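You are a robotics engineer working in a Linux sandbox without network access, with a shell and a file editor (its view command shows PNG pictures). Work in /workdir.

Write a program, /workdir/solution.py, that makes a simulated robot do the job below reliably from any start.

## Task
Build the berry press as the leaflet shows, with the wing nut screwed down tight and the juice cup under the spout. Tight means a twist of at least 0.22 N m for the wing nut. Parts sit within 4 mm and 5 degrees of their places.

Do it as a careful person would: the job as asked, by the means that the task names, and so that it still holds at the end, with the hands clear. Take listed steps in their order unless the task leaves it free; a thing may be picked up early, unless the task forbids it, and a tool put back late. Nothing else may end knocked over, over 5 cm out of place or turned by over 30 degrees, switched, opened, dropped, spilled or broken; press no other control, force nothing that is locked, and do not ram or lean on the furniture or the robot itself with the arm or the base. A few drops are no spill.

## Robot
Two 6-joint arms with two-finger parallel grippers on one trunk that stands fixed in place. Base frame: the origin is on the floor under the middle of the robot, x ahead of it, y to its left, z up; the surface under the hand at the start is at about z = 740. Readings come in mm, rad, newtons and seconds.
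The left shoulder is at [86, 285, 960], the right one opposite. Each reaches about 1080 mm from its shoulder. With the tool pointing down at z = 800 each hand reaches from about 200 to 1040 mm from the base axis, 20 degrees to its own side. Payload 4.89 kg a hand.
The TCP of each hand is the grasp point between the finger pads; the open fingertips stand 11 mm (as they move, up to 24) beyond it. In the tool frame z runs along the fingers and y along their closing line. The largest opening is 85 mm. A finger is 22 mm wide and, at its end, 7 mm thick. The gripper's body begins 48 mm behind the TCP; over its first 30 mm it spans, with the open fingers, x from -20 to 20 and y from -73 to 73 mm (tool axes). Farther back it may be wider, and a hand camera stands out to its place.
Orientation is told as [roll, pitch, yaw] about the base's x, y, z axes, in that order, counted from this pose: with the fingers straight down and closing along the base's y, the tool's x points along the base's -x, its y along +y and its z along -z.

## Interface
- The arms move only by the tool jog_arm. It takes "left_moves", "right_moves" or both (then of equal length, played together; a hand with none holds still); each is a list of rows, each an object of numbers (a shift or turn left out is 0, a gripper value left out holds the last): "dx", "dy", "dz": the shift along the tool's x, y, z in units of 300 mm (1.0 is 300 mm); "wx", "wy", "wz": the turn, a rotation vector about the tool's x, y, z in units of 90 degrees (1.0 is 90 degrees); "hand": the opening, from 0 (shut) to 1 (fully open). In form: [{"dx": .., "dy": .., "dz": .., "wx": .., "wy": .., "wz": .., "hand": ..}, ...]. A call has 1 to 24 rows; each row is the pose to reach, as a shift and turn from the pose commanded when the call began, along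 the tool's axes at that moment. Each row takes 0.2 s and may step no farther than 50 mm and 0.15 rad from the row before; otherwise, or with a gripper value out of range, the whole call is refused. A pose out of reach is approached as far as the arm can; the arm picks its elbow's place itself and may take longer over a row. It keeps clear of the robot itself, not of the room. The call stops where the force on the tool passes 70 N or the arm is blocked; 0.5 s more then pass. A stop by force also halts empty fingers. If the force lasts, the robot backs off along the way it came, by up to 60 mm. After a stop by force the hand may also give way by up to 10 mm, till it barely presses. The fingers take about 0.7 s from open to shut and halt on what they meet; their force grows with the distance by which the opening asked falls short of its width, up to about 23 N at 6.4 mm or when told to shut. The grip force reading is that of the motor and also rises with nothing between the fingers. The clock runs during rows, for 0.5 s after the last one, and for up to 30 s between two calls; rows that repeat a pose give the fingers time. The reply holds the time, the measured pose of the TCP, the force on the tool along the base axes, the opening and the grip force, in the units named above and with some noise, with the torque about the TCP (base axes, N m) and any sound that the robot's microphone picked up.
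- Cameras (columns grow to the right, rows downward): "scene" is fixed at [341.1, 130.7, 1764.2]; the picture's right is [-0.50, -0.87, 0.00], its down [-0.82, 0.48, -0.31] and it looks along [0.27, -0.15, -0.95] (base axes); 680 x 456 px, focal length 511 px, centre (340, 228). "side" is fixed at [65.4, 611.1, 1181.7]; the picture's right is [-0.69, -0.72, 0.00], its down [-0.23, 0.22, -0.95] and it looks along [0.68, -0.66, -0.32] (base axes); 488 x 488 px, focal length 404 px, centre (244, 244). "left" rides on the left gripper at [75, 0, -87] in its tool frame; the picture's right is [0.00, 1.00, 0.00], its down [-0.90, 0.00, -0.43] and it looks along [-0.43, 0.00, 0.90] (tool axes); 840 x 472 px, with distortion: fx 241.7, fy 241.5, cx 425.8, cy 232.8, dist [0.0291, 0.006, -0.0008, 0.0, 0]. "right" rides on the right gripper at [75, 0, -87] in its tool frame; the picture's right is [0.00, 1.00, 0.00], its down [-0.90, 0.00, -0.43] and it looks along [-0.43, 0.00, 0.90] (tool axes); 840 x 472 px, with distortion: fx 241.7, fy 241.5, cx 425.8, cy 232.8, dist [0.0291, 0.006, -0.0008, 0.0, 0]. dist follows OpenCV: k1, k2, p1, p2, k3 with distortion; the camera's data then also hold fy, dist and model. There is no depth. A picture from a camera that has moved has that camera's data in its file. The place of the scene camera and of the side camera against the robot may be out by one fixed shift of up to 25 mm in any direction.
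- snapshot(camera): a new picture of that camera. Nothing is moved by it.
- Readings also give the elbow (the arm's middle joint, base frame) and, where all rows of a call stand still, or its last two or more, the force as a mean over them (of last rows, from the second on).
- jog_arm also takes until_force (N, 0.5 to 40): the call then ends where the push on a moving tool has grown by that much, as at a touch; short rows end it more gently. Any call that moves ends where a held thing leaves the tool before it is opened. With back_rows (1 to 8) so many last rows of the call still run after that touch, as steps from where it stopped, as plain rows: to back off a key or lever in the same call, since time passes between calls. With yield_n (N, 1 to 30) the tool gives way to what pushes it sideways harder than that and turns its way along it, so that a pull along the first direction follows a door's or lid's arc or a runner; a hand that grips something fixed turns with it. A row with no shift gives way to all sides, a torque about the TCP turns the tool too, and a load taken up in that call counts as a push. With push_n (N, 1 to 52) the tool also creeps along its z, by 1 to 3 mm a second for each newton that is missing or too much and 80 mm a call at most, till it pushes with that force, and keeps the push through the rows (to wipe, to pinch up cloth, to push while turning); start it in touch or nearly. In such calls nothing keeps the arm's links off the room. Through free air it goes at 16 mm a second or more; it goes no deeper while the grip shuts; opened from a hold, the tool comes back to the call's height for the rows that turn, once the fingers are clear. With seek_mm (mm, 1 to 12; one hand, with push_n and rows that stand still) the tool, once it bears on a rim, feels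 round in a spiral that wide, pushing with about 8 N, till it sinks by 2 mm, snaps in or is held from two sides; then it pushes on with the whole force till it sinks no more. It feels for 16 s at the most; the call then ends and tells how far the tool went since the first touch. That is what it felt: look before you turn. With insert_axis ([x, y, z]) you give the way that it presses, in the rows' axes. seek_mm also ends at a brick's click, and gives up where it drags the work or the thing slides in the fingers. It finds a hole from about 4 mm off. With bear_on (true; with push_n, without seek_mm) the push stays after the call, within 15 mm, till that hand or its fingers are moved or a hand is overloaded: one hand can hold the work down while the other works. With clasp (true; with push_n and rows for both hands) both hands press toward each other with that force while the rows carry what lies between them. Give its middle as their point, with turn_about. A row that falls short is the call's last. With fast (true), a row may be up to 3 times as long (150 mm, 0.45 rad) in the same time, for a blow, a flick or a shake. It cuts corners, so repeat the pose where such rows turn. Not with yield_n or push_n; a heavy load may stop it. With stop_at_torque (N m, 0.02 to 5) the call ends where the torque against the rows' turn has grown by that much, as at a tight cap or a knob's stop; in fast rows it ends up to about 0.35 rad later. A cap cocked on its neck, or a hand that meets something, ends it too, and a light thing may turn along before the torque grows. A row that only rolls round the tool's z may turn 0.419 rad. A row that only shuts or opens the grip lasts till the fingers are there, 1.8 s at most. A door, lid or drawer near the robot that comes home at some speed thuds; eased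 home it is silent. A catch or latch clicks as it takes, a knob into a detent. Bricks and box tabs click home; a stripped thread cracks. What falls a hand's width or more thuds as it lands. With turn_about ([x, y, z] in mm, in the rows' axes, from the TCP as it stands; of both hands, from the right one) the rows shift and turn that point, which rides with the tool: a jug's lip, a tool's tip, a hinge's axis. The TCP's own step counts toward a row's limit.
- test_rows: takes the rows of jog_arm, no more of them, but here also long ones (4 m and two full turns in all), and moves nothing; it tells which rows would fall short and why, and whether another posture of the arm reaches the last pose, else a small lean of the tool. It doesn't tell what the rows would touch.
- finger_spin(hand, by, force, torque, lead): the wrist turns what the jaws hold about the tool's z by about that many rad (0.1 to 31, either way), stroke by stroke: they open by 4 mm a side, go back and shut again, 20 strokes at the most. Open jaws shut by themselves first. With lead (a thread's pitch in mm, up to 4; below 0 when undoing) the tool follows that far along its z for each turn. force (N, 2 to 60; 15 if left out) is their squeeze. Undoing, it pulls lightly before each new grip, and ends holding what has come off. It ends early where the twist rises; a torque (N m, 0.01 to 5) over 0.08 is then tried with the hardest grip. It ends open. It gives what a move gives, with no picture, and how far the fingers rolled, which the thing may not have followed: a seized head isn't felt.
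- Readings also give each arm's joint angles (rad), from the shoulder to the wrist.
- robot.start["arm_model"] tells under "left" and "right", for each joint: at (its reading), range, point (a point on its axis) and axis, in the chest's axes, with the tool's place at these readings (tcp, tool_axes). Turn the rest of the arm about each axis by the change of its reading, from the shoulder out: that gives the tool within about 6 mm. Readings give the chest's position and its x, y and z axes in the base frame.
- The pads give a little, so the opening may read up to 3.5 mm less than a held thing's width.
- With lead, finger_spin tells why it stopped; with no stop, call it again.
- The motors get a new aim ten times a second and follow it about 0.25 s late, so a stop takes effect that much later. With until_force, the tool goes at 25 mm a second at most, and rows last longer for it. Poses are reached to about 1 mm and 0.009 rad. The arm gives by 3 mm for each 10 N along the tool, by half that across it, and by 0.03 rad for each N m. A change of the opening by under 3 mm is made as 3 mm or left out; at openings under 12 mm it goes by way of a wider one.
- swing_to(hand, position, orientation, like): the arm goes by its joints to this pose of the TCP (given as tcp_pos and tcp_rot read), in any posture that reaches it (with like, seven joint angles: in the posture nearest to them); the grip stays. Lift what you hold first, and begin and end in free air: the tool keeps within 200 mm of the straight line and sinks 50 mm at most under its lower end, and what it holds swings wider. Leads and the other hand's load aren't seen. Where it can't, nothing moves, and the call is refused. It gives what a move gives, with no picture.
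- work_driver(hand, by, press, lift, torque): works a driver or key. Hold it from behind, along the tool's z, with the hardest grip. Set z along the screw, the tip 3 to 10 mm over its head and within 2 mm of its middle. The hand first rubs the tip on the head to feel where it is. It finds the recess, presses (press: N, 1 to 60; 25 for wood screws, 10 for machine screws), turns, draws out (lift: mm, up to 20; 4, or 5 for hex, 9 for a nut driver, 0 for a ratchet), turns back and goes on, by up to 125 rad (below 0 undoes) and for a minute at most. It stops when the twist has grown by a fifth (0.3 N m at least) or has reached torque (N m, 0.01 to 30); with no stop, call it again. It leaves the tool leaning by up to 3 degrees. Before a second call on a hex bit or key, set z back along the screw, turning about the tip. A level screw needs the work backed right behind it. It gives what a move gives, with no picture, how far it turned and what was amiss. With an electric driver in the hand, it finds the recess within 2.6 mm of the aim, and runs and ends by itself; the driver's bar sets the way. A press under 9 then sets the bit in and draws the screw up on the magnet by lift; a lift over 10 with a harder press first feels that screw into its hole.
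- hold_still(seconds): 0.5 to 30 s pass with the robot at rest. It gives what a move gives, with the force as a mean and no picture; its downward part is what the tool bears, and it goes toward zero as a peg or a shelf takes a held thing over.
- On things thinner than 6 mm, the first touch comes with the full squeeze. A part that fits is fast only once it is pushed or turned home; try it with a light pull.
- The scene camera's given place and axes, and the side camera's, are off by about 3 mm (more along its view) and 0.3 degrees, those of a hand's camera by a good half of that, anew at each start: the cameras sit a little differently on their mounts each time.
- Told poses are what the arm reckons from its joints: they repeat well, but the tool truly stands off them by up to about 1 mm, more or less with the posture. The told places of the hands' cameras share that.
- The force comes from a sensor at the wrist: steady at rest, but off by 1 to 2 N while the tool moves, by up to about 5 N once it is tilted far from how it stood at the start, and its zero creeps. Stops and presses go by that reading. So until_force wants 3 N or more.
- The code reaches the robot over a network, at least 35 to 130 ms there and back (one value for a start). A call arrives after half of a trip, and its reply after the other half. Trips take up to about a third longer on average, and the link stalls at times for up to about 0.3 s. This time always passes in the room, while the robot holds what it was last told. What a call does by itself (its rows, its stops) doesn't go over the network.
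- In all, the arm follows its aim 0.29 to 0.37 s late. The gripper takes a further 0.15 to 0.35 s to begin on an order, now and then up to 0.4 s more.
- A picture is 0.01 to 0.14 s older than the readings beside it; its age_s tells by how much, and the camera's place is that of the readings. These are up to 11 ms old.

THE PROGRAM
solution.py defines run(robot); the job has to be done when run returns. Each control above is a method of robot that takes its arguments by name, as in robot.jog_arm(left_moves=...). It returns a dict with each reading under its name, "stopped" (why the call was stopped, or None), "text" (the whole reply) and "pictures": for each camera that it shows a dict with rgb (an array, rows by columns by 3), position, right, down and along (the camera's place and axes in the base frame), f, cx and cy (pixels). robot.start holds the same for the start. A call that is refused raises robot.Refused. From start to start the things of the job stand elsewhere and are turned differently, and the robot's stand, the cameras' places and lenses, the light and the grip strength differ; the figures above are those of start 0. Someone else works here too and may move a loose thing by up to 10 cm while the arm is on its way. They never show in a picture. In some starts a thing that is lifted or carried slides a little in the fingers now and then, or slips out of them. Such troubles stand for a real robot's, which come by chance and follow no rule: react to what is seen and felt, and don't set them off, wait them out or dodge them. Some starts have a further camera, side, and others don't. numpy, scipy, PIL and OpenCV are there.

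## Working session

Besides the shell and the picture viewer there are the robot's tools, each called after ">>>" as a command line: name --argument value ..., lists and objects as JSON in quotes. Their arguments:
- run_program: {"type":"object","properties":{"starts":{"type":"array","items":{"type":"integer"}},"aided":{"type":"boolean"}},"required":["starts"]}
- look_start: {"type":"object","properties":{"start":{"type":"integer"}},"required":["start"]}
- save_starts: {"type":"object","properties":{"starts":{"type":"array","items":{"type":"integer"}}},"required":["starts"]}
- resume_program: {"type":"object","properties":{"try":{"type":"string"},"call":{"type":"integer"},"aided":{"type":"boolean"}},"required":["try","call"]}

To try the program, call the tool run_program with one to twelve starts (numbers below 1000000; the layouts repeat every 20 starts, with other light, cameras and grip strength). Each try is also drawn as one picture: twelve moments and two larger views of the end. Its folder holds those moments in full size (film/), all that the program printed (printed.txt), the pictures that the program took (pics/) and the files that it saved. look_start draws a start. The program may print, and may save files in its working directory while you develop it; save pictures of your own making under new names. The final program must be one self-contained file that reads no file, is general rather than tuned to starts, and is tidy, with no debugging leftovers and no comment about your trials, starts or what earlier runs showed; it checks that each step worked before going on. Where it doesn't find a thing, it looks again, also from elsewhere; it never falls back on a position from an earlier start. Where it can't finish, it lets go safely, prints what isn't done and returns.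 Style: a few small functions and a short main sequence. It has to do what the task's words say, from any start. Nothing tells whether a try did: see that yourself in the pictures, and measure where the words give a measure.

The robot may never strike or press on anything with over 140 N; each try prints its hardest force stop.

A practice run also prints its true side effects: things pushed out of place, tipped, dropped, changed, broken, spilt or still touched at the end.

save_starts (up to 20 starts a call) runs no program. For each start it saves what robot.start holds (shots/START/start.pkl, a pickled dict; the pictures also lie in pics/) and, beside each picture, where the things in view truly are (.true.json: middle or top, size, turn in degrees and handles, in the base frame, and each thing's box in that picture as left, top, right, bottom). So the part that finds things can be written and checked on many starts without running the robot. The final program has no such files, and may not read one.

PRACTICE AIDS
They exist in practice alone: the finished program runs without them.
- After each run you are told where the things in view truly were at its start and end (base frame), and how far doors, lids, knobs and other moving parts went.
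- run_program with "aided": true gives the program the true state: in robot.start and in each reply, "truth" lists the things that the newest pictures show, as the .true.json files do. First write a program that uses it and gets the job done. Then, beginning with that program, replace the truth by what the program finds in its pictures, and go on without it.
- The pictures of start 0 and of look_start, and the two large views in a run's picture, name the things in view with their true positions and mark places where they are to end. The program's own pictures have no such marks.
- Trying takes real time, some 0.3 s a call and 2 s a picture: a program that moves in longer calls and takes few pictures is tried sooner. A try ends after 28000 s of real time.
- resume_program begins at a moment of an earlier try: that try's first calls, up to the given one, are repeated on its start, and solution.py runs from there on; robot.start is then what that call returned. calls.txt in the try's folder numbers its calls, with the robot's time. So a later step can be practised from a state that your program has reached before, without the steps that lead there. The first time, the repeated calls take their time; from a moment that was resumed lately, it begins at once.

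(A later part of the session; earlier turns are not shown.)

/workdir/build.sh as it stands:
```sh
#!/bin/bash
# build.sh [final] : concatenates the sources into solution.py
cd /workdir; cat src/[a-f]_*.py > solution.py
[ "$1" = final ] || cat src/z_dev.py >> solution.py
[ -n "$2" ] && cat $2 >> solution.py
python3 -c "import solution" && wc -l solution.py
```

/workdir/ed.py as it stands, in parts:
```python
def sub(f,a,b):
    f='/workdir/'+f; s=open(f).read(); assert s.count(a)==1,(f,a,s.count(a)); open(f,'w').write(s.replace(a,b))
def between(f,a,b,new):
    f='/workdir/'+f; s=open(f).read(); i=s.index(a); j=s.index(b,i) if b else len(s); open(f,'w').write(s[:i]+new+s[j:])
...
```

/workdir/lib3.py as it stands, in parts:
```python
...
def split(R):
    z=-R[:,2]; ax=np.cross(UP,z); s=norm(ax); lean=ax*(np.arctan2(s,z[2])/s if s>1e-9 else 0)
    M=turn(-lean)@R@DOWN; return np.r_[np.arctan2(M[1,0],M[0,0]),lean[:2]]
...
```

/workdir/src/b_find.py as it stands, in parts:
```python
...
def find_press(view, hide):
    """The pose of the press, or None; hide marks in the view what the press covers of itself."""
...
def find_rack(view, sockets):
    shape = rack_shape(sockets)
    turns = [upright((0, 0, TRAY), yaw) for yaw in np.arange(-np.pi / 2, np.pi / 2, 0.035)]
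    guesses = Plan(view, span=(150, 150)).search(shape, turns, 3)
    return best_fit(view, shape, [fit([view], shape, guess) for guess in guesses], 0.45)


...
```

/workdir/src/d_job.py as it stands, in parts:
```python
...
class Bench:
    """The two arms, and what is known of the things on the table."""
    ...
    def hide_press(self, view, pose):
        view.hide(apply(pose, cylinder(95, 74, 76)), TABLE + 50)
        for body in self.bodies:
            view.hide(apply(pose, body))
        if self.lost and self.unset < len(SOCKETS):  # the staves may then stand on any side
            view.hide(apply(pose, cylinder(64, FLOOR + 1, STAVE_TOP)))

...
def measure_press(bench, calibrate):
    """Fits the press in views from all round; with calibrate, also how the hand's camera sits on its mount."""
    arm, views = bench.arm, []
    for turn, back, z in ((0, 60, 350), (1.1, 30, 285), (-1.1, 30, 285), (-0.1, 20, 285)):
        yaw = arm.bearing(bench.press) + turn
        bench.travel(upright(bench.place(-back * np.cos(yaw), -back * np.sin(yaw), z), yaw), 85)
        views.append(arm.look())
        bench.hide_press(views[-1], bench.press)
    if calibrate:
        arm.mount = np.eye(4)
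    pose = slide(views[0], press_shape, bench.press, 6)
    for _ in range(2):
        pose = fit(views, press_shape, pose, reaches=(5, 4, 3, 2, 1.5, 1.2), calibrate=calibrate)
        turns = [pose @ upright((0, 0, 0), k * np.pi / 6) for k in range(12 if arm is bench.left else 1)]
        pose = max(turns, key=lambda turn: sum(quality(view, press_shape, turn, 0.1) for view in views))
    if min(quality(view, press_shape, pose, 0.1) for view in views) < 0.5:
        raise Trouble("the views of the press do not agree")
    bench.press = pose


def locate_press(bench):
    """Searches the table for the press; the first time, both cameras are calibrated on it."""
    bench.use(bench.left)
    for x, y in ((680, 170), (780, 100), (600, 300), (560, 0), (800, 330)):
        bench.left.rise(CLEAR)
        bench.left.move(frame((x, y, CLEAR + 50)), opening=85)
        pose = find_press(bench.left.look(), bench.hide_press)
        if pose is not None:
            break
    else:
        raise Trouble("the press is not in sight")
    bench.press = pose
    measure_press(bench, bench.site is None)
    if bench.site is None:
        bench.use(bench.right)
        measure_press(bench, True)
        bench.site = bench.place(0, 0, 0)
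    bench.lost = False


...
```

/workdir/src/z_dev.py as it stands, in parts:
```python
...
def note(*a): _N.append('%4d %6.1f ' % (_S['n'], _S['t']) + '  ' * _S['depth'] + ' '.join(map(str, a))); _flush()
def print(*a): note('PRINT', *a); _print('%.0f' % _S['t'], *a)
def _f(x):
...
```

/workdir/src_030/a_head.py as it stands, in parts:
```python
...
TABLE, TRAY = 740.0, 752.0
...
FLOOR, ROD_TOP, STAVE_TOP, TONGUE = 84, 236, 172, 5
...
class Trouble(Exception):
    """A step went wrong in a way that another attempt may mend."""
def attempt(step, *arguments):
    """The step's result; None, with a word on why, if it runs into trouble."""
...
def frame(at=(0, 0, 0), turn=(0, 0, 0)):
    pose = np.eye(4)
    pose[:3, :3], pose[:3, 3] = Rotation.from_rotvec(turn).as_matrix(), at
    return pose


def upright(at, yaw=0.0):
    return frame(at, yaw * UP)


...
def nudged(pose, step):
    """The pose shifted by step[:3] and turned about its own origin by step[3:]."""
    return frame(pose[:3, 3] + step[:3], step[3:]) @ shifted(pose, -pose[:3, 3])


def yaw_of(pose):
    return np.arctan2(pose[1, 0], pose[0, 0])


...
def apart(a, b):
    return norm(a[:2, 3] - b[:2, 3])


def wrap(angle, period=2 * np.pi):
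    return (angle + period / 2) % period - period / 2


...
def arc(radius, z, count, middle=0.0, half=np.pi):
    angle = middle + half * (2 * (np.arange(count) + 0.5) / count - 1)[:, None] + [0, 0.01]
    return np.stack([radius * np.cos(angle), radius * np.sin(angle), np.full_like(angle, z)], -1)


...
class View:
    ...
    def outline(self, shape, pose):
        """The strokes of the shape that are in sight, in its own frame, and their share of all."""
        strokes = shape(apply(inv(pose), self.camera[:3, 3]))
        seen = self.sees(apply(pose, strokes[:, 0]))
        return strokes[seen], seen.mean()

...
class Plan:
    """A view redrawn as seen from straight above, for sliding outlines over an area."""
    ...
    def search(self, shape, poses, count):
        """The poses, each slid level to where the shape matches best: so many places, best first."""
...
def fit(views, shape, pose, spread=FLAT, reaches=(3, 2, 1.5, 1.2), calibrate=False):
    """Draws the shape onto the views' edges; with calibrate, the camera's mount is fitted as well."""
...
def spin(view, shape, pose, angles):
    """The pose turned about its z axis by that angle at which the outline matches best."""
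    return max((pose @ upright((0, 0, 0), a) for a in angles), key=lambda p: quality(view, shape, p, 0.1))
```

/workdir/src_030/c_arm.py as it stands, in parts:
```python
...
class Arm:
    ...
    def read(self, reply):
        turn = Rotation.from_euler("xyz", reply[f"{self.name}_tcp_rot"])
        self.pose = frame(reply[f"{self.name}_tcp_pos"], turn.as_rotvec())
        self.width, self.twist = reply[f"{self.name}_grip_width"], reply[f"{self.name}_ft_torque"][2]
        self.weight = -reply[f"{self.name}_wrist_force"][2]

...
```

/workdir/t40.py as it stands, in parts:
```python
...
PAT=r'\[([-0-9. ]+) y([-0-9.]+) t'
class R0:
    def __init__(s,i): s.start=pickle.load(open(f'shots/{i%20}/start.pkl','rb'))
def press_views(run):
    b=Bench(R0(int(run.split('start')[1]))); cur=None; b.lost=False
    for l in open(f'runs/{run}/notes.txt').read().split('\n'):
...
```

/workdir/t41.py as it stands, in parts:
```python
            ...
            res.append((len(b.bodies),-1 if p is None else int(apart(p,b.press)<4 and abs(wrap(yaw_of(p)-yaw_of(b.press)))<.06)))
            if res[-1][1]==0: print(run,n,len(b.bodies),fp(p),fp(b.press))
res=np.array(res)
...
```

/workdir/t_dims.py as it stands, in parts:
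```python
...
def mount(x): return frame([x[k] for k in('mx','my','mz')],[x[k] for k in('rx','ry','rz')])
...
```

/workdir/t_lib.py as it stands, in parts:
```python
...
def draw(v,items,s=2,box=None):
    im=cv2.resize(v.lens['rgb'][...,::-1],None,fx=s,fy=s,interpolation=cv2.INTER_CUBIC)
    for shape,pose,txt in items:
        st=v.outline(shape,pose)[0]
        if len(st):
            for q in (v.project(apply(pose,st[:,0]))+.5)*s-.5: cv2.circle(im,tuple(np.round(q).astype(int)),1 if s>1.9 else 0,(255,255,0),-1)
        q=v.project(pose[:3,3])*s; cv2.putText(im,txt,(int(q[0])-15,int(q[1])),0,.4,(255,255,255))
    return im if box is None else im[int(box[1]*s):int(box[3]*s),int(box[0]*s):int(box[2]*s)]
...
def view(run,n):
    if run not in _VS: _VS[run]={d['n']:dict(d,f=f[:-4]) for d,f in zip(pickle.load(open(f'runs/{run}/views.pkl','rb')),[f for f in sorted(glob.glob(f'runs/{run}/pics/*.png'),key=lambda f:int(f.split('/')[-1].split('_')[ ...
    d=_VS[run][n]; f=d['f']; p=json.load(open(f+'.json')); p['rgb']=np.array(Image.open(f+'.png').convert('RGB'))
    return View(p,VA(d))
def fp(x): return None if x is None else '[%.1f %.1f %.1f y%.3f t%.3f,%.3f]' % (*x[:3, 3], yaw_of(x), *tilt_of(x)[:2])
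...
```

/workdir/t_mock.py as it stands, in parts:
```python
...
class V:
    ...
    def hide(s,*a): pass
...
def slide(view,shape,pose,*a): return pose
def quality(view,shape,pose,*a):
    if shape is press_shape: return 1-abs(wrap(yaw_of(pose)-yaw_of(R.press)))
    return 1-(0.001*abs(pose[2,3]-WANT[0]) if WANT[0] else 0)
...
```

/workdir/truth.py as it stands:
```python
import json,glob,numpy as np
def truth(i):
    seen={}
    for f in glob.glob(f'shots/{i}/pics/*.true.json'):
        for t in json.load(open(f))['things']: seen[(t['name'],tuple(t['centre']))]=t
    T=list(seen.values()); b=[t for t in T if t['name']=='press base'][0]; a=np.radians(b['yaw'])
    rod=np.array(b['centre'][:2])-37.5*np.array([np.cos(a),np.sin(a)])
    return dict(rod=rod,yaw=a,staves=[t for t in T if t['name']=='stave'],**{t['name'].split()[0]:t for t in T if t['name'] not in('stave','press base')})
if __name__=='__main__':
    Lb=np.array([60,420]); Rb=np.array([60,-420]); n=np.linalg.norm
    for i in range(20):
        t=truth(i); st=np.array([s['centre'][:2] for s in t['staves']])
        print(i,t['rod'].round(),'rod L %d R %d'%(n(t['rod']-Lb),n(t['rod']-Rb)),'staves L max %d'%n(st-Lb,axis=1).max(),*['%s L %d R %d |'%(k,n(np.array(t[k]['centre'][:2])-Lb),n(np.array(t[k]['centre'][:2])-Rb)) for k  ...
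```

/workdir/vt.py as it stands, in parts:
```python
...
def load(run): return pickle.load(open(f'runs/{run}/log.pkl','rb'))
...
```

```bash
cd /workdir; cat t_lib.py; cat > t42.py <<'EOF'
exec(open('t40.py').read().split("if __name__")[0])
run='029_start124'
ims=[]
L=[(len(b.bodies),n,q) for b,n,q,cur in press_views(run)]
print(L)
EOF
python3 t42.py
```

```text
import sys,time,pickle,glob; sys.path.insert(0,'/workdir')
for f in sorted(glob.glob('/workdir/src/[a-f]_*.py')): exec(open(f).read())
from vt import grid
class FA:
    def __init__(s,p):
        s.pose=frame(p['tcp'][0],Rotation.from_matrix(p['tcp'][1]@np.diag([-1.,1,-1])).as_rotvec()); s.width=p.get('width',85); s.mount=np.eye(4)
def mk(p): return View(p,FA(p))
def draw(v,items,s=2,box=None):
    im=cv2.resize(v.lens['rgb'][...,::-1],None,fx=s,fy=s,interpolation=cv2.INTER_CUBIC)
    for shape,pose,txt in items:
        st=v.outline(shape,pose)[0]
        if len(st):
            for q in (v.project(apply(pose,st[:,0]))+.5)*s-.5: cv2.circle(im,tuple(np.round(q).astype(int)),1 if s>1.9 else 0,(255,255,0),-1)
        q=v.project(pose[:3,3])*s; cv2.putText(im,txt,(int(q[0])-15,int(q[1])),0,.4,(255,255,255))
    return im if box is None else im[int(box[1]*s):int(box[3]*s),int(box[0]*s):int(box[2]*s)]
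import json
from PIL import Image
class VA:
    def __init__(s,d): s.pose,s.width,s.mount,s.load=d['pose'],d['width'],d['mount'],d['load']
_VS={}
def view(run,n):
    if run not in _VS: _VS[run]={d['n']:dict(d,f=f[:-4]) for d,f in zip(pickle.load(open(f'runs/{run}/views.pkl','rb')),[f for f in sorted(glob.glob(f'runs/{run}/pics/*.png'),key=lambda f:int(f.split('/')[-1].split('_')[0])) if '/000_' not in f])}
    d=_VS[run][n]; f=d['f']; p=json.load(open(f+'.json')); p['rgb']=np.array(Image.open(f+'.png').convert('RGB'))
    return View(p,VA(d))
def fp(x): return None if x is None else '[%.1f %.1f %.1f y%.3f t%.3f,%.3f]' % (*x[:3, 3], yaw_of(x), *tilt_of(x)[:2])
def raw(run,n,s=1,box=None): return draw(view(run,n),[],s,box)
[(2, 69, 0.81), (2, 74, 0.85), (3, 83, 0.87), (3, 91, 0.83), (4, 100, 0.86), (4, 108, 0.88), (5, 117, 0.85), (5, 122, 0.83), (6, 131, 0.82), (6, 138, 0.87), (7, 148, 0.82), (7, 153, 0.81), (8, 163, 0.81), (8, 172, 0.81), (9, 181, 0.86), (9, 188, 0.89), (10, 198, 0.85), (10, 205, 0.79), (11, 215, 0.88), (11, 220, 0.87), (12, 230, 0.84), (12, 237, 0.79), (13, 248, 0.84), (13, 254, 0.85), (14, 272, 0.93), (14, 278, 0.85), (26, 297, 0.92), (26, 303, 0.91), (27, 321, 0.9), (27, 328, 0.92), (28, 359, 0.91), (28, 365, 0.92), (29, 383, 0.92), (29, 389, 0.91), (30, 408, 0.91), (30, 414, 0.92), (31, 417, 0.91), (31, 497, 0.88), (31, 514, 0.83), (31, 528, 0.76)]
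```

```bash
cd /workdir; cat > t42.py <<'EOF'
exec(open('t40.py').read().split("if __name__")[0])
run='029_start124'
ims=[]
rim = np.vstack([arc(radius, z, 50) for radius, z in ((94.8, 75.4), (91.9, 75.4), (70.6, FLOOR))])
for b,n,q,cur in press_views(run):
    if n in (188,303,389,414):
        v=view(run,n); b.lost=True
        gs=Plan(v).search(lambda eye: rim, [frame((0, 0, TABLE))], 8)
        print(n,fp(b.press),fp(v.tool)); cover=v.cover
        for g in gs:
            v.cover=cover; b.hide_press(v,g)
            g2=spin(v, press_shape, fit([v], lambda eye: rim, g), np.arange(0, 2 * np.pi, 0.03)); p=fit([v],press_shape,g2)
            print('   ',fp(g),fp(p),'%.2f'%quality(v,press_shape,p,.1),'share %.2f'%v.outline(press_shape,p)[1])
        v.cover=cover; p=find_press(v,b.hide_press); b.lost=False
        ims.append(draw(v,[(press_shape,p if p is not None else b.press,'')],2,(220,0,640,380)))
cv2.imwrite('v/o.png',np.vstack([np.hstack(ims[:2]),np.hstack(ims[2:])]))
EOF
python3 t42.py
```

```text
188 [766.3 92.2 740.0 y-1.552 t0.000,0.000] [816.2 67.7 1030.1 y1.066 t-0.001,0.006]
    [766.9 93.8 740.0 y0.000 t0.000,0.000] [766.3 92.6 740.0 y-1.550 t0.000,0.000] 0.90 share 0.37
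    [755.7 114.8 740.0 y0.000 t0.000,0.000] [755.1 114.9 740.0 y1.394 t0.000,0.000] 0.41 share 0.30
    [765.5 137.2 740.0 y0.000 t0.000,0.000] [764.8 137.0 740.0 y1.392 t0.000,0.000] 0.25 share 0.32
    [734.7 123.2 740.0 y0.000 t0.000,0.000] [733.8 122.4 740.0 y2.542 t0.000,0.000] 0.28 share 0.31
    [814.5 -176.4 740.0 y0.000 t0.000,0.000] [815.1 -175.6 740.0 y-1.320 t0.000,0.000] 0.50 share 0.18
    [762.7 156.8 740.0 y0.000 t0.000,0.000] [761.6 155.2 740.0 y1.232 t0.000,0.000] 0.23 share 0.31
    [745.9 82.6 740.0 y0.000 t0.000,0.000] [747.6 81.2 740.0 y-1.386 t0.000,0.000] 0.31 share 0.37
303 [766.6 95.3 740.0 y-1.564 t0.000,0.000] [765.2 93.8 1030.3 y0.630 t0.085,-0.126]
    [795.2 111.7 740.0 y0.000 t0.000,0.000] [795.2 114.3 740.0 y0.559 t0.000,0.000] 0.56 share 0.27
    [813.4 117.3 740.0 y0.000 t0.000,0.000] [813.0 115.7 740.0 y0.318 t0.000,0.000] 0.32 share 0.29
    [765.8 93.5 740.0 y0.000 t0.000,0.000] [765.9 94.4 740.0 y-1.558 t0.000,0.000] 0.87 share 0.31
    [830.2 156.5 740.0 y0.000 t0.000,0.000] [829.1 155.9 740.0 y0.430 t0.000,0.000] 0.22 share 0.32
    [812.0 83.7 740.0 y0.000 t0.000,0.000] [812.2 83.4 740.0 y-1.947 t0.000,0.000] 0.33 share 0.36
    [728.0 302.1 740.0 y0.000 t0.000,0.000] [729.4 302.9 740.0 y-0.237 t0.000,0.000] 0.25 share 0.40
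    [707.0 293.7 740.0 y0.000 t0.000,0.000] [707.1 295.0 740.0 y0.059 t0.000,0.000] 0.27 share 0.39
    [970.2 31.9 740.0 y0.000 t0.000,0.000] [972.4 32.6 740.0 y-0.745 t0.000,0.000] 0.28 share 0.33
389 [766.8 95.1 740.0 y-1.564 t0.000,0.000] [764.6 93.7 1030.0 y0.634 t0.079,-0.122]
    [796.0 111.5 740.0 y0.000 t0.000,0.000] [795.9 113.5 740.0 y0.023 t0.000,0.000] 0.55 share 0.27
    [814.2 117.1 740.0 y0.000 t0.000,0.000] [814.5 116.0 740.0 y0.455 t0.000,0.000] 0.32 share 0.29
    [766.6 94.7 740.0 y0.000 t0.000,0.000] [766.8 95.1 740.0 y-1.564 t0.000,0.000] 0.92 share 0.31
    [789.0 145.1 740.0 y0.000 t0.000,0.000] [788.8 144.2 740.0 y-0.324 t0.000,0.000] 0.25 share 0.36
    [800.2 146.5 740.0 y0.000 t0.000,0.000] [800.4 147.1 740.0 y1.462 t0.000,0.000] 0.18 share 0.30
    [829.6 156.3 740.0 y0.000 t0.000,0.000] [829.8 155.8 740.0 y1.295 t0.000,0.000] 0.27 share 0.31
    [828.2 173.1 740.0 y0.000 t0.000,0.000] [827.1 173.8 740.0 y2.807 t0.000,0.000] 0.18 share 0.40
    [817.0 175.9 740.0 y0.000 t0.000,0.000] [816.1 176.2 740.0 y2.851 t0.000,0.000] 0.22 share 0.40
414 [766.6 94.8 740.0 y-1.562 t0.000,0.000] [765.3 93.3 1030.1 y0.621 t0.088,-0.115]
    [791.0 116.9 740.0 y0.000 t0.000,0.000] [789.5 117.4 740.0 y-0.001 t0.000,0.000] 0.57 share 0.28
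    [813.4 115.5 740.0 y0.000 t0.000,0.000] [813.2 115.8 740.0 y0.570 t0.000,0.000] 0.35 share 0.29
    [767.2 94.5 740.0 y0.000 t0.000,0.000] [766.8 95.0 740.0 y-1.564 t0.000,0.000] 0.92 share 0.31
    [779.8 100.1 740.0 y0.000 t0.000,0.000] [778.7 100.0 740.0 y-0.024 t0.000,0.000] 0.54 share 0.26
    [812.0 87.5 740.0 y0.000 t0.000,0.000] [812.6 86.9 740.0 y-1.908 t0.000,0.000] 0.34 share 0.36
    [830.2 156.1 740.0 y0.000 t0.000,0.000] [828.8 155.2 740.0 y0.919 t0.000,0.000] 0.25 share 0.32
    [709.8 298.9 740.0 y0.000 t0.000,0.000] [711.8 301.5 740.0 y0.351 t0.000,0.000] 0.25 share 0.37
    [970.2 126.7 740.0 y0.000 t0.000,0.000] [970.4 125.7 740.0 y-2.747 t0.000,0.000] 0.23 share 0.44
```

View /workdir/v/o.png

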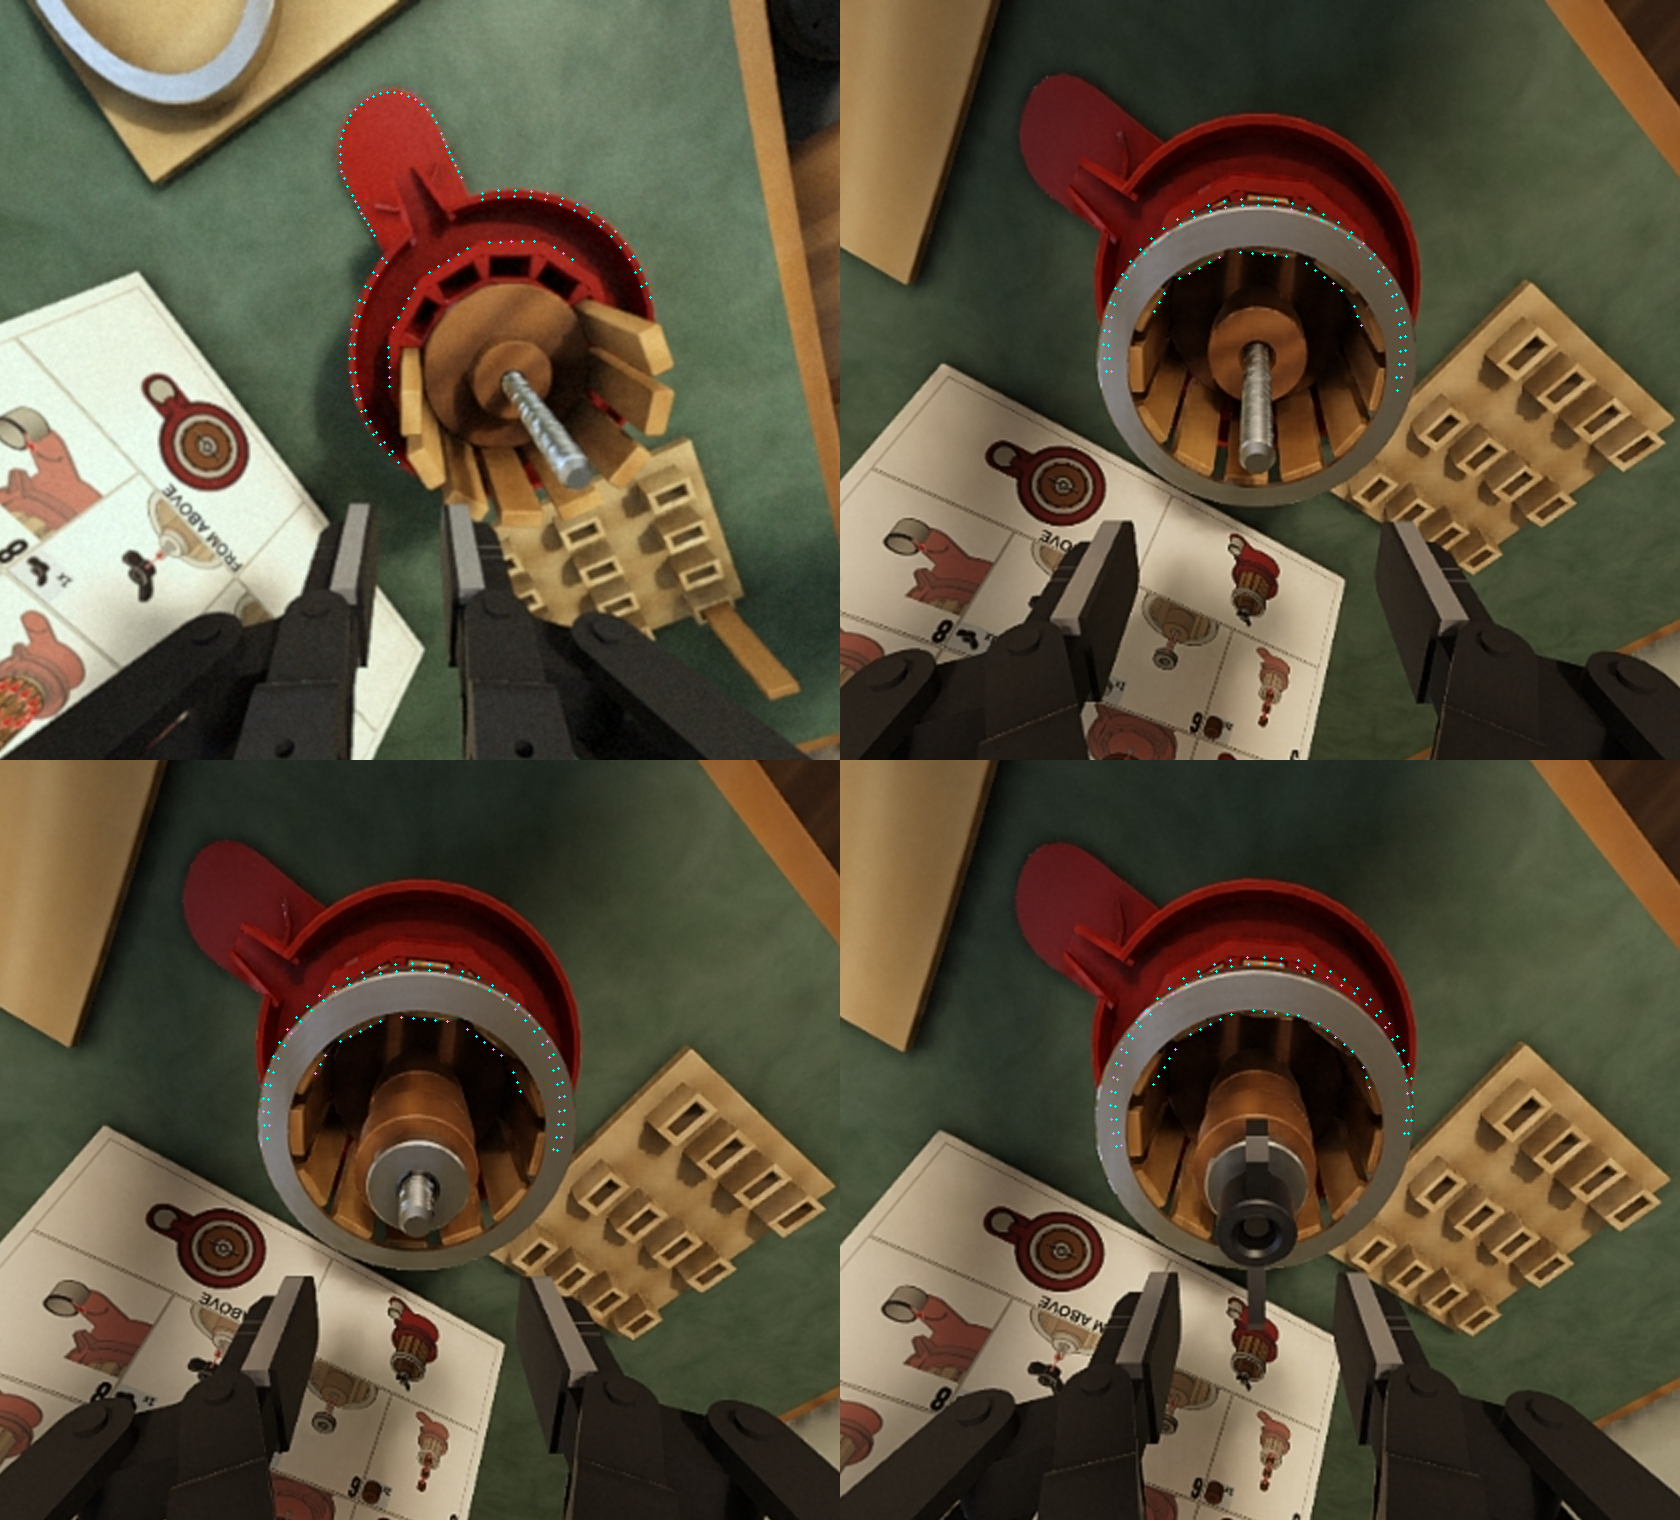

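```bash
cd /workdir; cat > e1.py <<'EOF'
from ed import *
between(B if 'def find_press' in open(B).read() else A,'def find_press(view, hide):','def find_rack(view, sockets):','''def find_press(view, hide):
    """The pose of the press, or None; hide marks in the view what the press covers of itself."""
    rim = np.vstack([arc(radius, z, 50) for radius, z in ((94.8, 75.4), (91.9, 75.4), (70.6, FLOOR))])
    cover, finds = view.cover, [(0.62, None)]
    for guess in Plan(view).search(lambda eye: rim, [frame((0, 0, TABLE))], 10):
        view.cover = cover
        hide(view, guess)
        guess = spin(view, press_shape, fit([view], lambda eye: rim, guess), np.arange(0, 2 * np.pi, 0.03))
        pose = fit([view], press_shape, guess)
        finds.append((quality(view, press_shape, pose, 0.15), pose))
    return max(finds, key=lambda find: find[0])[1]


''')
EOF
cat ed.py; python3 e1.py; grep -n -A16 'def find_press' src/*.py; sed -i 's/if res\[-1\]\[1\]==0: print(run,n,len(b.bodies),fp(p),fp(b.press))/if res[-1][1]==0 and apart(p,b.press)>4: print(run,n,len(b.bodies),fp(p),fp(b.press))/' t41.py; (time python3 t41.py 0 > o1.txt 2>&1) & (python3 t41.py 1 > o2.txt 2>&1); wait; tail -n 25 o1.txt o2.txt
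```

```text
def sub(f,a,b):
    f='/workdir/'+f; s=open(f).read(); assert s.count(a)==1,(f,a,s.count(a)); open(f,'w').write(s.replace(a,b))
def between(f,a,b,new):
    f='/workdir/'+f; s=open(f).read(); i=s.index(a); j=s.index(b,i) if b else len(s); open(f,'w').write(s[:i]+new+s[j:])
A,B,S,C,D,E,F,Z=['src/'+n+'.py' for n in 'a_head b_find b_stray c_arm d_job e_right f_run z_dev'.split()]
src/b_find.py:9:def find_press(view, hide):
src/b_find.py-10-    """The pose of the press, or None; hide marks in the view what the press covers of itself."""
src/b_find.py-11-    rim = np.vstack([arc(radius, z, 50) for radius, z in ((94.8, 75.4), (91.9, 75.4), (70.6, FLOOR))])
src/b_find.py-12-    cover, finds = view.cover, [(0.62, None)]
src/b_find.py-13-    for guess in Plan(view).search(lambda eye: rim, [frame((0, 0, TABLE))], 10):
src/b_find.py-14-        view.cover = cover
src/b_find.py-15-        hide(view, guess)
src/b_find.py-16-        guess = spin(view, press_shape, fit([view], lambda eye: rim, guess), np.arange(0, 2 * np.pi, 0.03))
src/b_find.py-17-        pose = fit([view], press_shape, guess)
src/b_find.py-18-        finds.append((quality(view, press_shape, pose, 0.15), pose))
src/b_find.py-19-    return max(finds, key=lambda find: find[0])[1]
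src/b_find.py-20-
src/b_find.py-21-
src/b_find.py-22-def find_rack(view, sockets):
src/b_find.py-23-    shape = rack_shape(sockets)
src/b_find.py-24-    turns = [upright((0, 0, TRAY), yaw) for yaw in np.arange(-np.pi / 2, np.pi / 2, 0.035)]
src/b_find.py-25-    guesses = Plan(view, span=(150, 150)).search(shape, turns, 3)
==> o1.txt <==
417 [814.3 196.2 740.0 y-1.613 t0.000,0.000] 0.8458317760025316
500 [814.1 196.1 740.0 y-1.616 t0.000,0.000] 0.8496923044466762
029_start132 688 30 [852.2 112.7 740.0 y-1.364 t0.000,0.000] [847.3 111.3 740.0 y-1.328 t0.000,0.000]
030_start138 408 31 [673.2 235.6 740.0 y0.328 t0.000,0.000] [669.4 231.2 740.0 y-1.533 t0.000,0.000]
0 24 ok 19 none 0 wrong 5
7 25 ok 24 none 0 wrong 1
15 34 ok 24 none 1 wrong 9

==> o2.txt <==
417 [814.3 196.2 740.0 y-1.613 t0.000,0.000] 0.8458317760025316
500 [814.1 196.1 740.0 y-1.616 t0.000,0.000] 0.8496923044466762
0 23 ok 15 none 0 wrong 8
7 26 ok 24 none 0 wrong 2
15 27 ok 20 none 1 wrong 6
real	2m4.581s
user	2m2.694s
sys	0m0.987s
```

```bash
cd /workdir; cat > e1.py <<'EOF'
from ed import *
between(D,'    if calibrate:\n        arm.mount = np.eye(4)','def locate_press','''    if calibrate:
        arm.mount = np.eye(4)
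    bench.press = fit_press(views, bench.press, calibrate)


''')
sub(B,'def find_rack(view, sockets):','''def fit_press(views, pose, calibrate):
    """Fits the press in several views; which way its spout points may not have shown in a single one."""
    pose = slide(views[0], press_shape, pose, 6)
    for _ in range(3):
        pose = fit(views, press_shape, pose, reaches=(5, 4, 3, 2, 1.5, 1.2), calibrate=calibrate)
        turns = [pose @ upright((0, 0, 0), k * np.pi / 90) for k in range(180)]
        pose = max(turns, key=lambda turn: sum(quality(view, press_shape, turn, 0.1) for view in views))
    if min(quality(view, press_shape, pose, 0.1) for view in views) < 0.5:
        raise Trouble("the views of the press do not agree")
    return pose


def find_rack(view, sockets):''')
EOF
python3 e1.py; head -12 runs/029_start124/notes.txt; python3 - <<'EOF'
import pickle
print([(d['n'],d['arm']) for d in pickle.load(open('/workdir/runs/029_start124/views.pkl','rb'))[:12]])
EOF
```

```text
   0    0.0 > achieve   
   3    5.0   fit v3 press_ 0.79 OK [763.9 92.3 740.0 y-1.553 t0.000,0.000]
  31   53.9   mounts [1.9 2.4 -3.0 y-0.000 t0.001,-0.002] [-2.2 1.1 -0.8 y0.002 t0.002,0.002] [765.8 94.1 740.0 y-1.557 t0.000,0.000]
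  31   53.9 ======== True
  31   53.9 > achieve    pressing board 84
  35   60.2   parts v35 pres[639.8 -169.3 752.0 y-0.000 t0.000,0.000] 1.00 hoop[834.8 -179.1 752.0 y-0.000 t0.000,0.000] 0.87 wash[895.0 -398.7 752.0 y-0.000 t0.000,0.000] 0.95 cup[626.6 -332.2 752.0 y-0.014 t0.000,0.000] 0.94 spac[715.1 -289.2 752.0 y-0.001 t0.000,0.000] 0.87 spac[802.9 -301.6 752.0 y-0.000 t0.000,0.000] 0.87 spac[878.0 -301.9 752.0 y-0.000 t0.000,0.000] 0.81 wing[709.8 -377.0 752.0 y0.156 t0.000,0.000] 0.74
  39   67.5   parts v39 pres[639.9 -170.8 752.0 y-0.000 t0.000,0.000] 0.99 hoop[834.5 -180.7 752.0 y-0.000 t0.000,0.000] 0.94 spac[714.4 -290.0 752.0 y0.000 t0.000,0.000] 0.92 wash[901.9 -400.7 740.0 y0.000 t0.000,0.000] 0.89 spac[802.1 -302.0 752.0 y-0.000 t0.000,0.000] 0.87 wing[712.1 -378.5 740.0 y0.165 t0.000,0.000] 0.86 spac[876.5 -302.0 752.0 y-0.000 t0.000,0.000] 0.86
  41   72.0   again (v39 v41) [639.9 -171.0 752.0 y0.000 t0.000,0.000] 0.85 
  45   77.8   again (v45) [640.5 -170.7 752.0 y0.000 t0.000,0.000] 0.96 
  46   80.2   take [638.3 -171.9 792.9 y0.525 t0.064,-0.128] w 43.6 load [-4.0 0.4 -40.7 y-0.528 t0.009,0.143]
  51   90.7   fit v51 shape 0.79 OK [765.4 93.7 1006.5 y0.101 t0.002,0.004]
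  51   90.7   fit v51 press_ 0.93 OK [765.6 94.2 740.0 y-1.558 t0.000,0.000]
[(3, 'left'), (5, 'left'), (8, 'left'), (12, 'left'), (16, 'left'), (20, 'right'), (23, 'right'), (27, 'right'), (31, 'right'), (35, 'right'), (37, 'right'), (39, 'right')]
```

```bash
cd /workdir; cat > t43.py <<'EOF'
exec(open('t40.py').read().split("if __name__")[0])
rng=np.random.default_rng(1)
for run in sorted(glob.glob('runs/029_start*')+glob.glob('runs/030_start*'))[int(sys.argv[1])::2]:
    run=run[5:]; b=Bench(R0(int(run[-3:]))); N=open(f'runs/{run}/notes.txt').read().split('\n')
    l=[l for l in N if ' mounts ' in l][0]; ms=re.findall(PAT,l); t=upright(list(map(float,ms[2][0].split())),float(ms[2][1]))
    ds=[d for d in pickle.load(open(f'runs/{run}/views.pkl','rb')) if d['n']<=int(l.split()[0])][-8:]
    p0=find_press(view(run,3),b.hide_press); out=[]
    for name,g,sel in (('L',p0,ds[:4]),('R',None,ds[4:]),('Lx',None if p0 is None else p0@upright((2,-3,0),rng.uniform(0,6.28)),ds[:4])):
        if name=='R': g=pl
        if g is None: out.append('none'); continue
        vs=[view(run,d['n']) for d in sel]
        for v in vs: v.arm=vs[0].arm; b.hide_press(v,g)
        vs[0].arm.mount=np.eye(4); t0=time.time()
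        p=attempt(fit_press,vs,g,True)
        if name=='L': pl=p
        m=np.array(list(map(float,ms[name=='R'][0].split())))
        out.append('%s %.1f %.3f m%.1f'%(name,apart(p,t),wrap(yaw_of(p)-yaw_of(t)),norm(vs[0].arm.mount[:3,3]-m)) if p is not None else name+' FAIL')
    print(run,' | '.join(out),'%.1fs'%(time.time()-t0))
EOF
(python3 t43.py 0 > o1.txt 2>&1) & (python3 t43.py 1 > o2.txt 2>&1); wait; cat o1.txt o2.txt
```

```text
029_start124 L 1.5 0.003 m0.1 | R 0.0 -0.001 m0.1 | Lx 1.5 0.003 m0.1 1.5s
029_start126 L 2.6 -0.003 m0.1 | R 0.1 -0.001 m0.0 | Lx 2.6 -0.002 m0.2 1.5s
029_start128 L 0.9 0.004 m0.1 | R 0.0 -0.001 m0.1 | Lx 0.9 0.005 m0.1 1.5s
Traceback (most recent call last):
  File "/workdir/t43.py", line 7, in <module>
    p0=find_press(view(run,3),b.hide_press); out=[]
                  ~~~~^^^^^^^
  File "<string>", line 23, in view
KeyError: 3
029_start125 L 1.6 -0.001 m0.1 | R 0.0 0.001 m0.1 | Lx 1.6 0.000 m0.3 1.5s
029_start127 L 1.2 0.006 m0.0 | R 0.0 -0.002 m0.1 | Lx 1.2 0.007 m0.0 1.4s
029_start129 L 0.6 -0.003 m0.2 | R 0.0 -0.001 m0.1 | Lx 0.6 -0.002 m0.2 1.5s
029_start131 L 1.0 -0.002 m0.1 | R 0.0 -0.001 m0.1 | Lx 1.0 -0.001 m0.2 1.4s
029_start133 L 1.3 0.003 m0.2 | R 0.0 -0.002 m0.1 | Lx 1.3 0.003 m0.1 1.4s
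029_start135 L 2.3 0.006 m0.1 | R 0.1 -0.001 m0.1 | Lx 2.3 0.008 m0.1 1.4s
030_start137 L 1.2 0.005 m0.2 | R 0.1 -0.001 m0.1 | Lx 1.2 0.006 m0.3 1.4s
030_start139 L 1.9 0.005 m0.1 | R 0.1 -0.001 m0.1 | Lx 1.9 0.005 m0.2 1.5s
030_start141 L 1.8 -0.002 m0.1 | R 0.2 -0.002 m0.1 | Lx 1.8 -0.002 m0.0 1.4s
030_start143 L 2.4 -0.008 m0.1 | R 0.0 0.000 m0.1 | Lx 2.4 -0.008 m0.1 1.4s
030_start145 L 1.7 0.000 m0.1 | R 0.1 0.000 m0.0 | Lx 1.7 0.002 m0.1 1.4s
030_start152 L 2.1 0.002 m0.0 | R 0.1 -0.000 m0.0 | Lx 2.1 0.001 m0.1 1.4s
```

```bash
cd /workdir; python3 - <<'EOF'
import pickle,glob
for r,l in (('029_start124',4),('029_start125',5),('030_start146',6)):
    s=pickle.load(open(f'shots/{l}/start.pkl','rb')); t=pickle.load(open(f'runs/{r}/trace.pkl','rb'))
    print(s['left_tcp_pos'],s['right_tcp_pos'],t[0]['left_tcp_pos'],t[0]['right_tcp_pos'])
for l in range(20):
    s=pickle.load(open(f'shots/{l}/start.pkl','rb')); print(l,s['left_tcp_pos'],s['right_tcp_pos'])
EOF
cat t_mock.py | head -70; cat ev.sh
```

```text
[619.8, 349.8, 1047.3] [565.1, -261.5, 1027.3] [616.7, 330.3, 1091.8] [480.1, -539.8, 1060.2]
[575.4, 280.6, 1059.6] [548.8, -113.5, 1051.4] [641.6, 419.4, 1065.6] [479.9, -540.0, 1060.5]
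[655.0, 428.7, 1094.0] [544.6, -133.4, 1099.4] [581.7, 422.5, 1086.1] [480.2, -540.8, 1060.0]
0 [589.0, 386.6, 1051.1] [578.7, -228.1, 1081.4]
1 [489.3, 384.0, 1074.1] [554.3, -85.6, 1121.8]
2 [505.5, 241.4, 1105.8] [520.6, -207.0, 1100.5]
3 [594.0, 343.3, 1105.7] [550.5, -108.2, 1054.6]
4 [619.8, 349.8, 1047.3] [565.1, -261.5, 1027.3]
5 [575.4, 280.6, 1059.6] [548.8, -113.5, 1051.4]
6 [655.0, 428.7, 1094.0] [544.6, -133.4, 1099.4]
7 [561.8, 390.5, 1034.8] [623.5, -230.6, 1089.0]
8 [510.2, 232.9, 1059.9] [530.8, -178.8, 1111.7]
9 [589.1, 397.1, 1108.8] [548.2, -118.4, 1077.5]
10 [615.1, 416.6, 1058.8] [555.3, -74.7, 1101.9]
11 [543.1, 353.2, 1092.8] [596.0, -59.6, 1047.8]
12 [382.2, 632.1, 1048.7] [684.5, -318.7, 1070.2]
13 [381.8, 624.3, 1039.5] [525.7, -194.1, 1116.6]
14 [585.0, 354.7, 1096.3] [594.1, -226.0, 1084.2]
15 [614.7, 373.1, 1098.5] [554.5, -76.7, 1078.6]
16 [533.3, 411.4, 1064.9] [553.6, -91.6, 1035.1]
17 [557.3, 345.2, 1109.6] [621.9, -171.2, 1072.3]
18 [519.5, 430.4, 1028.9] [556.6, -63.9, 1094.9]
19 [618.4, 470.2, 1120.7] [543.7, -136.1, 1103.7]
"""kinematic dry run with perfect vision: catches code errors, row limits, reach and rod clearance"""
exec(open('t_lib.py').read())
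from truth import truth
class Mock:
    class Refused(Exception): pass
    def __init__(s,i):
        s.start=pickle.load(open(f'shots/{i}/start.pkl','rb')); T=truth(i); s.t=0; s.calls=0; s.pics=0; s.worst=(99,None)
        s.pose={n:frame(s.start[n+'_tcp_pos']) for n in('left','right')}; s.w={'left':85,'right':85}; s.tw=0; s.rolls=0
        s.press=upright((*T['rod'],740),T['yaw']); s.rack=upright((*np.mean([t['centre'][:2] for t in T['staves']],0),752))
        rng=np.random.default_rng(i); P=[[HOOP,frame((*T['hoop']['centre'][:2],752))],[BOARD,frame((*T['pressing']['centre'][:2],752))]]
        for k in(SPACER,SPACER,SPACER,WASHER,NUT,CUP):
            while True:
                p=upright((T['rod'][0]+rng.uniform(-170,120),T['rod'][1]-rng.uniform(290,560),752),rng.uniform(-3,3))
                if all(apart(p,q)>k.radius+o.radius+15 for o,q in P): break
            P.append([k,p])
        s.parts=P; s.held=None
    def reply(s):
        r={'stopped':None,'time':s.t}
        for n,p in s.pose.items():
            r[n+'_tcp_pos']=p[:3,3].round(1); r[n+'_tcp_rot']=Rotation.from_matrix(p[:3,:3]).as_euler('xyz').round(3); r[n+'_grip_width']=s.w[n]; r[n+'_ft_torque']=[0,0,s.tw]; r[n+'_wrist_force']=[0,0,0]
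        return r
    def jog_arm(s,left_moves=None,right_moves=None,**k):
        n='left' if left_moves else 'right'; rows=left_moves or right_moves; assert len(rows)<=24
        p0=prev=s.pose[n]; arm=getattr(B,n); stop=None
        for r in rows:
            v=np.array([r[a] for a in('dx','dy','dz','wx','wy','wz')])*[-300,300,-300,-np.pi/2,np.pi/2,-np.pi/2]; p=p0@frame(v[:3],v[3:]); h=inv(prev)@p
            assert norm(h[:3,3])<50 and (angle_of(h)<.15 or (not v[:5].any() and angle_of(h)<.419)),(norm(h[:3,3]),angle_of(h))
            assert arm.stretch(p)<813,arm.stretch(p); assert abs(wrap(yaw_of(p)-arm.bearing(p)))<2.8
            if 'hand' in r:
                assert 0<=r['hand']<=1
                if r['hand']>0:
                    s.w[n]=r['hand']*85
                    if s.held is not None and s.held[2]==n:
                        s.held[0][1]=p@s.held[1]; s.held[0][1][2,3]=752 if apart(s.held[0][1],s.press)>170 else 900; s.held=None
                else:
                    near=[q for q in s.parts if apart(q[1],p)<(70 if q[0] is HOOP else 15) and abs(q[1][2,3]-p[2,3])<60]
                    s.w[n]=near[0][0].width if near else 25 if p[2,3]>960 else 10
                    if near: s.held=(near[0],inv(p)@near[0][1],n)
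            for a in np.linspace(0,1,6):
                q=shifted(p,(prev[:3,3]-p[:3,3])*a); w=s.w[n]/2; t=fingertip(s.w[n])
                pts=apply(q,[(x,sg*y,z) for x in(-11,0,11) for sg in(-1,1) for y,z in((w,-t),(w+8,-t),(w+15,22-t))]+[(x,y,65) for x in(-100,-55) for y in(-25,0,25)])
                d=np.maximum(norm(pts[:,:2]-s.press[:2,3],axis=1)-6,pts[:,2]-976).min()
                if d<s.worst[0] and s.w[n]!=25: s.worst=(round(d,1),STEP[0])
            prev=p
        s.pose[n]=p; s.t+=.2*len(rows)+.65+(1 if len(rows)==1 else 0); s.calls+=1
        if 'stop_at_torque' in k:
            s.rolls+=1
            if s.rolls>12: stop='torque'
        elif s.rolls>12 and not k and len(rows)==2 and abs(rows[0]['wz'])>.01 and rows[0]['dz']==0: s.tw+=.04
        return {**s.reply(),'stopped':stop}
class V:
    def __init__(s,arm): s.arm=arm; s.cover=None; s.tool=arm.pose; R.pics+=1; R.t+=.4
    def hide(s,*a): pass
Arm.look=lambda arm:V(arm)
def fit(views,shape,pose,*a,**k): return pose
def slide(view,shape,pose,*a): return pose
def quality(view,shape,pose,*a):
    if shape is press_shape: return 1-abs(wrap(yaw_of(pose)-yaw_of(R.press)))
    return 1-(0.001*abs(pose[2,3]-WANT[0]) if WANT[0] else 0)
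WANT=[0]
def find_press(v,h): return R.press
def find_rack(v,s): return R.rack
def find_parts(v): return [(k,p) for k,p in R.parts if p[2,3]<800 and abs(p[0,3]-v.tool[0,3]+40)<130 and abs(p[1,3]-v.tool[1,3])<250]
def find_again(vs,k,p): return p
def check_load(b,k): R.pics+=1
def see_held_stave(v,p): return p
def see_stave(v,p,*a): return p
_tv=Bench.travel
def _travel(s,*a,**k):
    if sys._getframe(1).f_code.co_name=="carry": print("   high carry",STEP[0],fp(s.arm.held))
#!/bin/bash
# ev.sh RUN starts... : recovery events
r=$1; shift
for s in "$@"; do echo == $s; grep -E "DELIB|STRAY|LYING|PLAN|out |left as|!|PRINT" runs/${r}_start$s/notes.txt | grep -v "force on the tool" | grep -v "slipped out" | sed -E 's/\(v[0-9 v]+\)//; s/ +/ /g; s/\.[0-9]+ / /g' | cut -c1-170; done
```

```bash
cd /workdir; cat > x_lost.py <<'EOF'


# experiment: the remembered press pose is falsified at some steps
_ach = achieve; _K = {'k': -1}
def achieve(bench, do, done, *arguments):
    _K['k'] += 1
    if 'rng' not in _K:
        _K['rng'] = rng = np.random.default_rng(int(abs(bench.left.pose[0, 3]) * 10))
        _K['at'] = {int(rng.integers(2, 7)), int(rng.integers(9, 13)), int(rng.integers(13, 16)), int(rng.integers(16, 19)), int(rng.integers(19, 21))}
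    if _K['k'] in _K['at']:
        rng = _K['rng']; a = rng.uniform(0, 6.28); d = rng.uniform(12, 40)
        bench.press = nudged(bench.press, np.r_[d * np.cos(a), d * np.sin(a), 0, 0, 0, rng.uniform(-.2, .2)])
        note('DELIB step', _K['k'], 'press off by %.0f' % d, _f(bench.press))
    return _ach(bench, do, done, *arguments)
EOF
sed -i 's/^def find_press(v,h): return R.press/def find_press(v,h): return R.press\ndef fit_press(v,p,c): return p/' t_mock.py; ./build.sh && python3 t_mock.py 0 12 | tail -n 8; ./build.sh dev x_lost.py
```

```text
1815 solution.py
The press is built.
0 sim 837 calls 382 pics 107 cpu 2.1 (np.float64(12.5), "stack['washer', 202]")
The press is built.
12 sim 848 calls 384 pics 107 cpu 2.6 (np.float64(12.8), "stack['washer', 202]")
1829 solution.py
```

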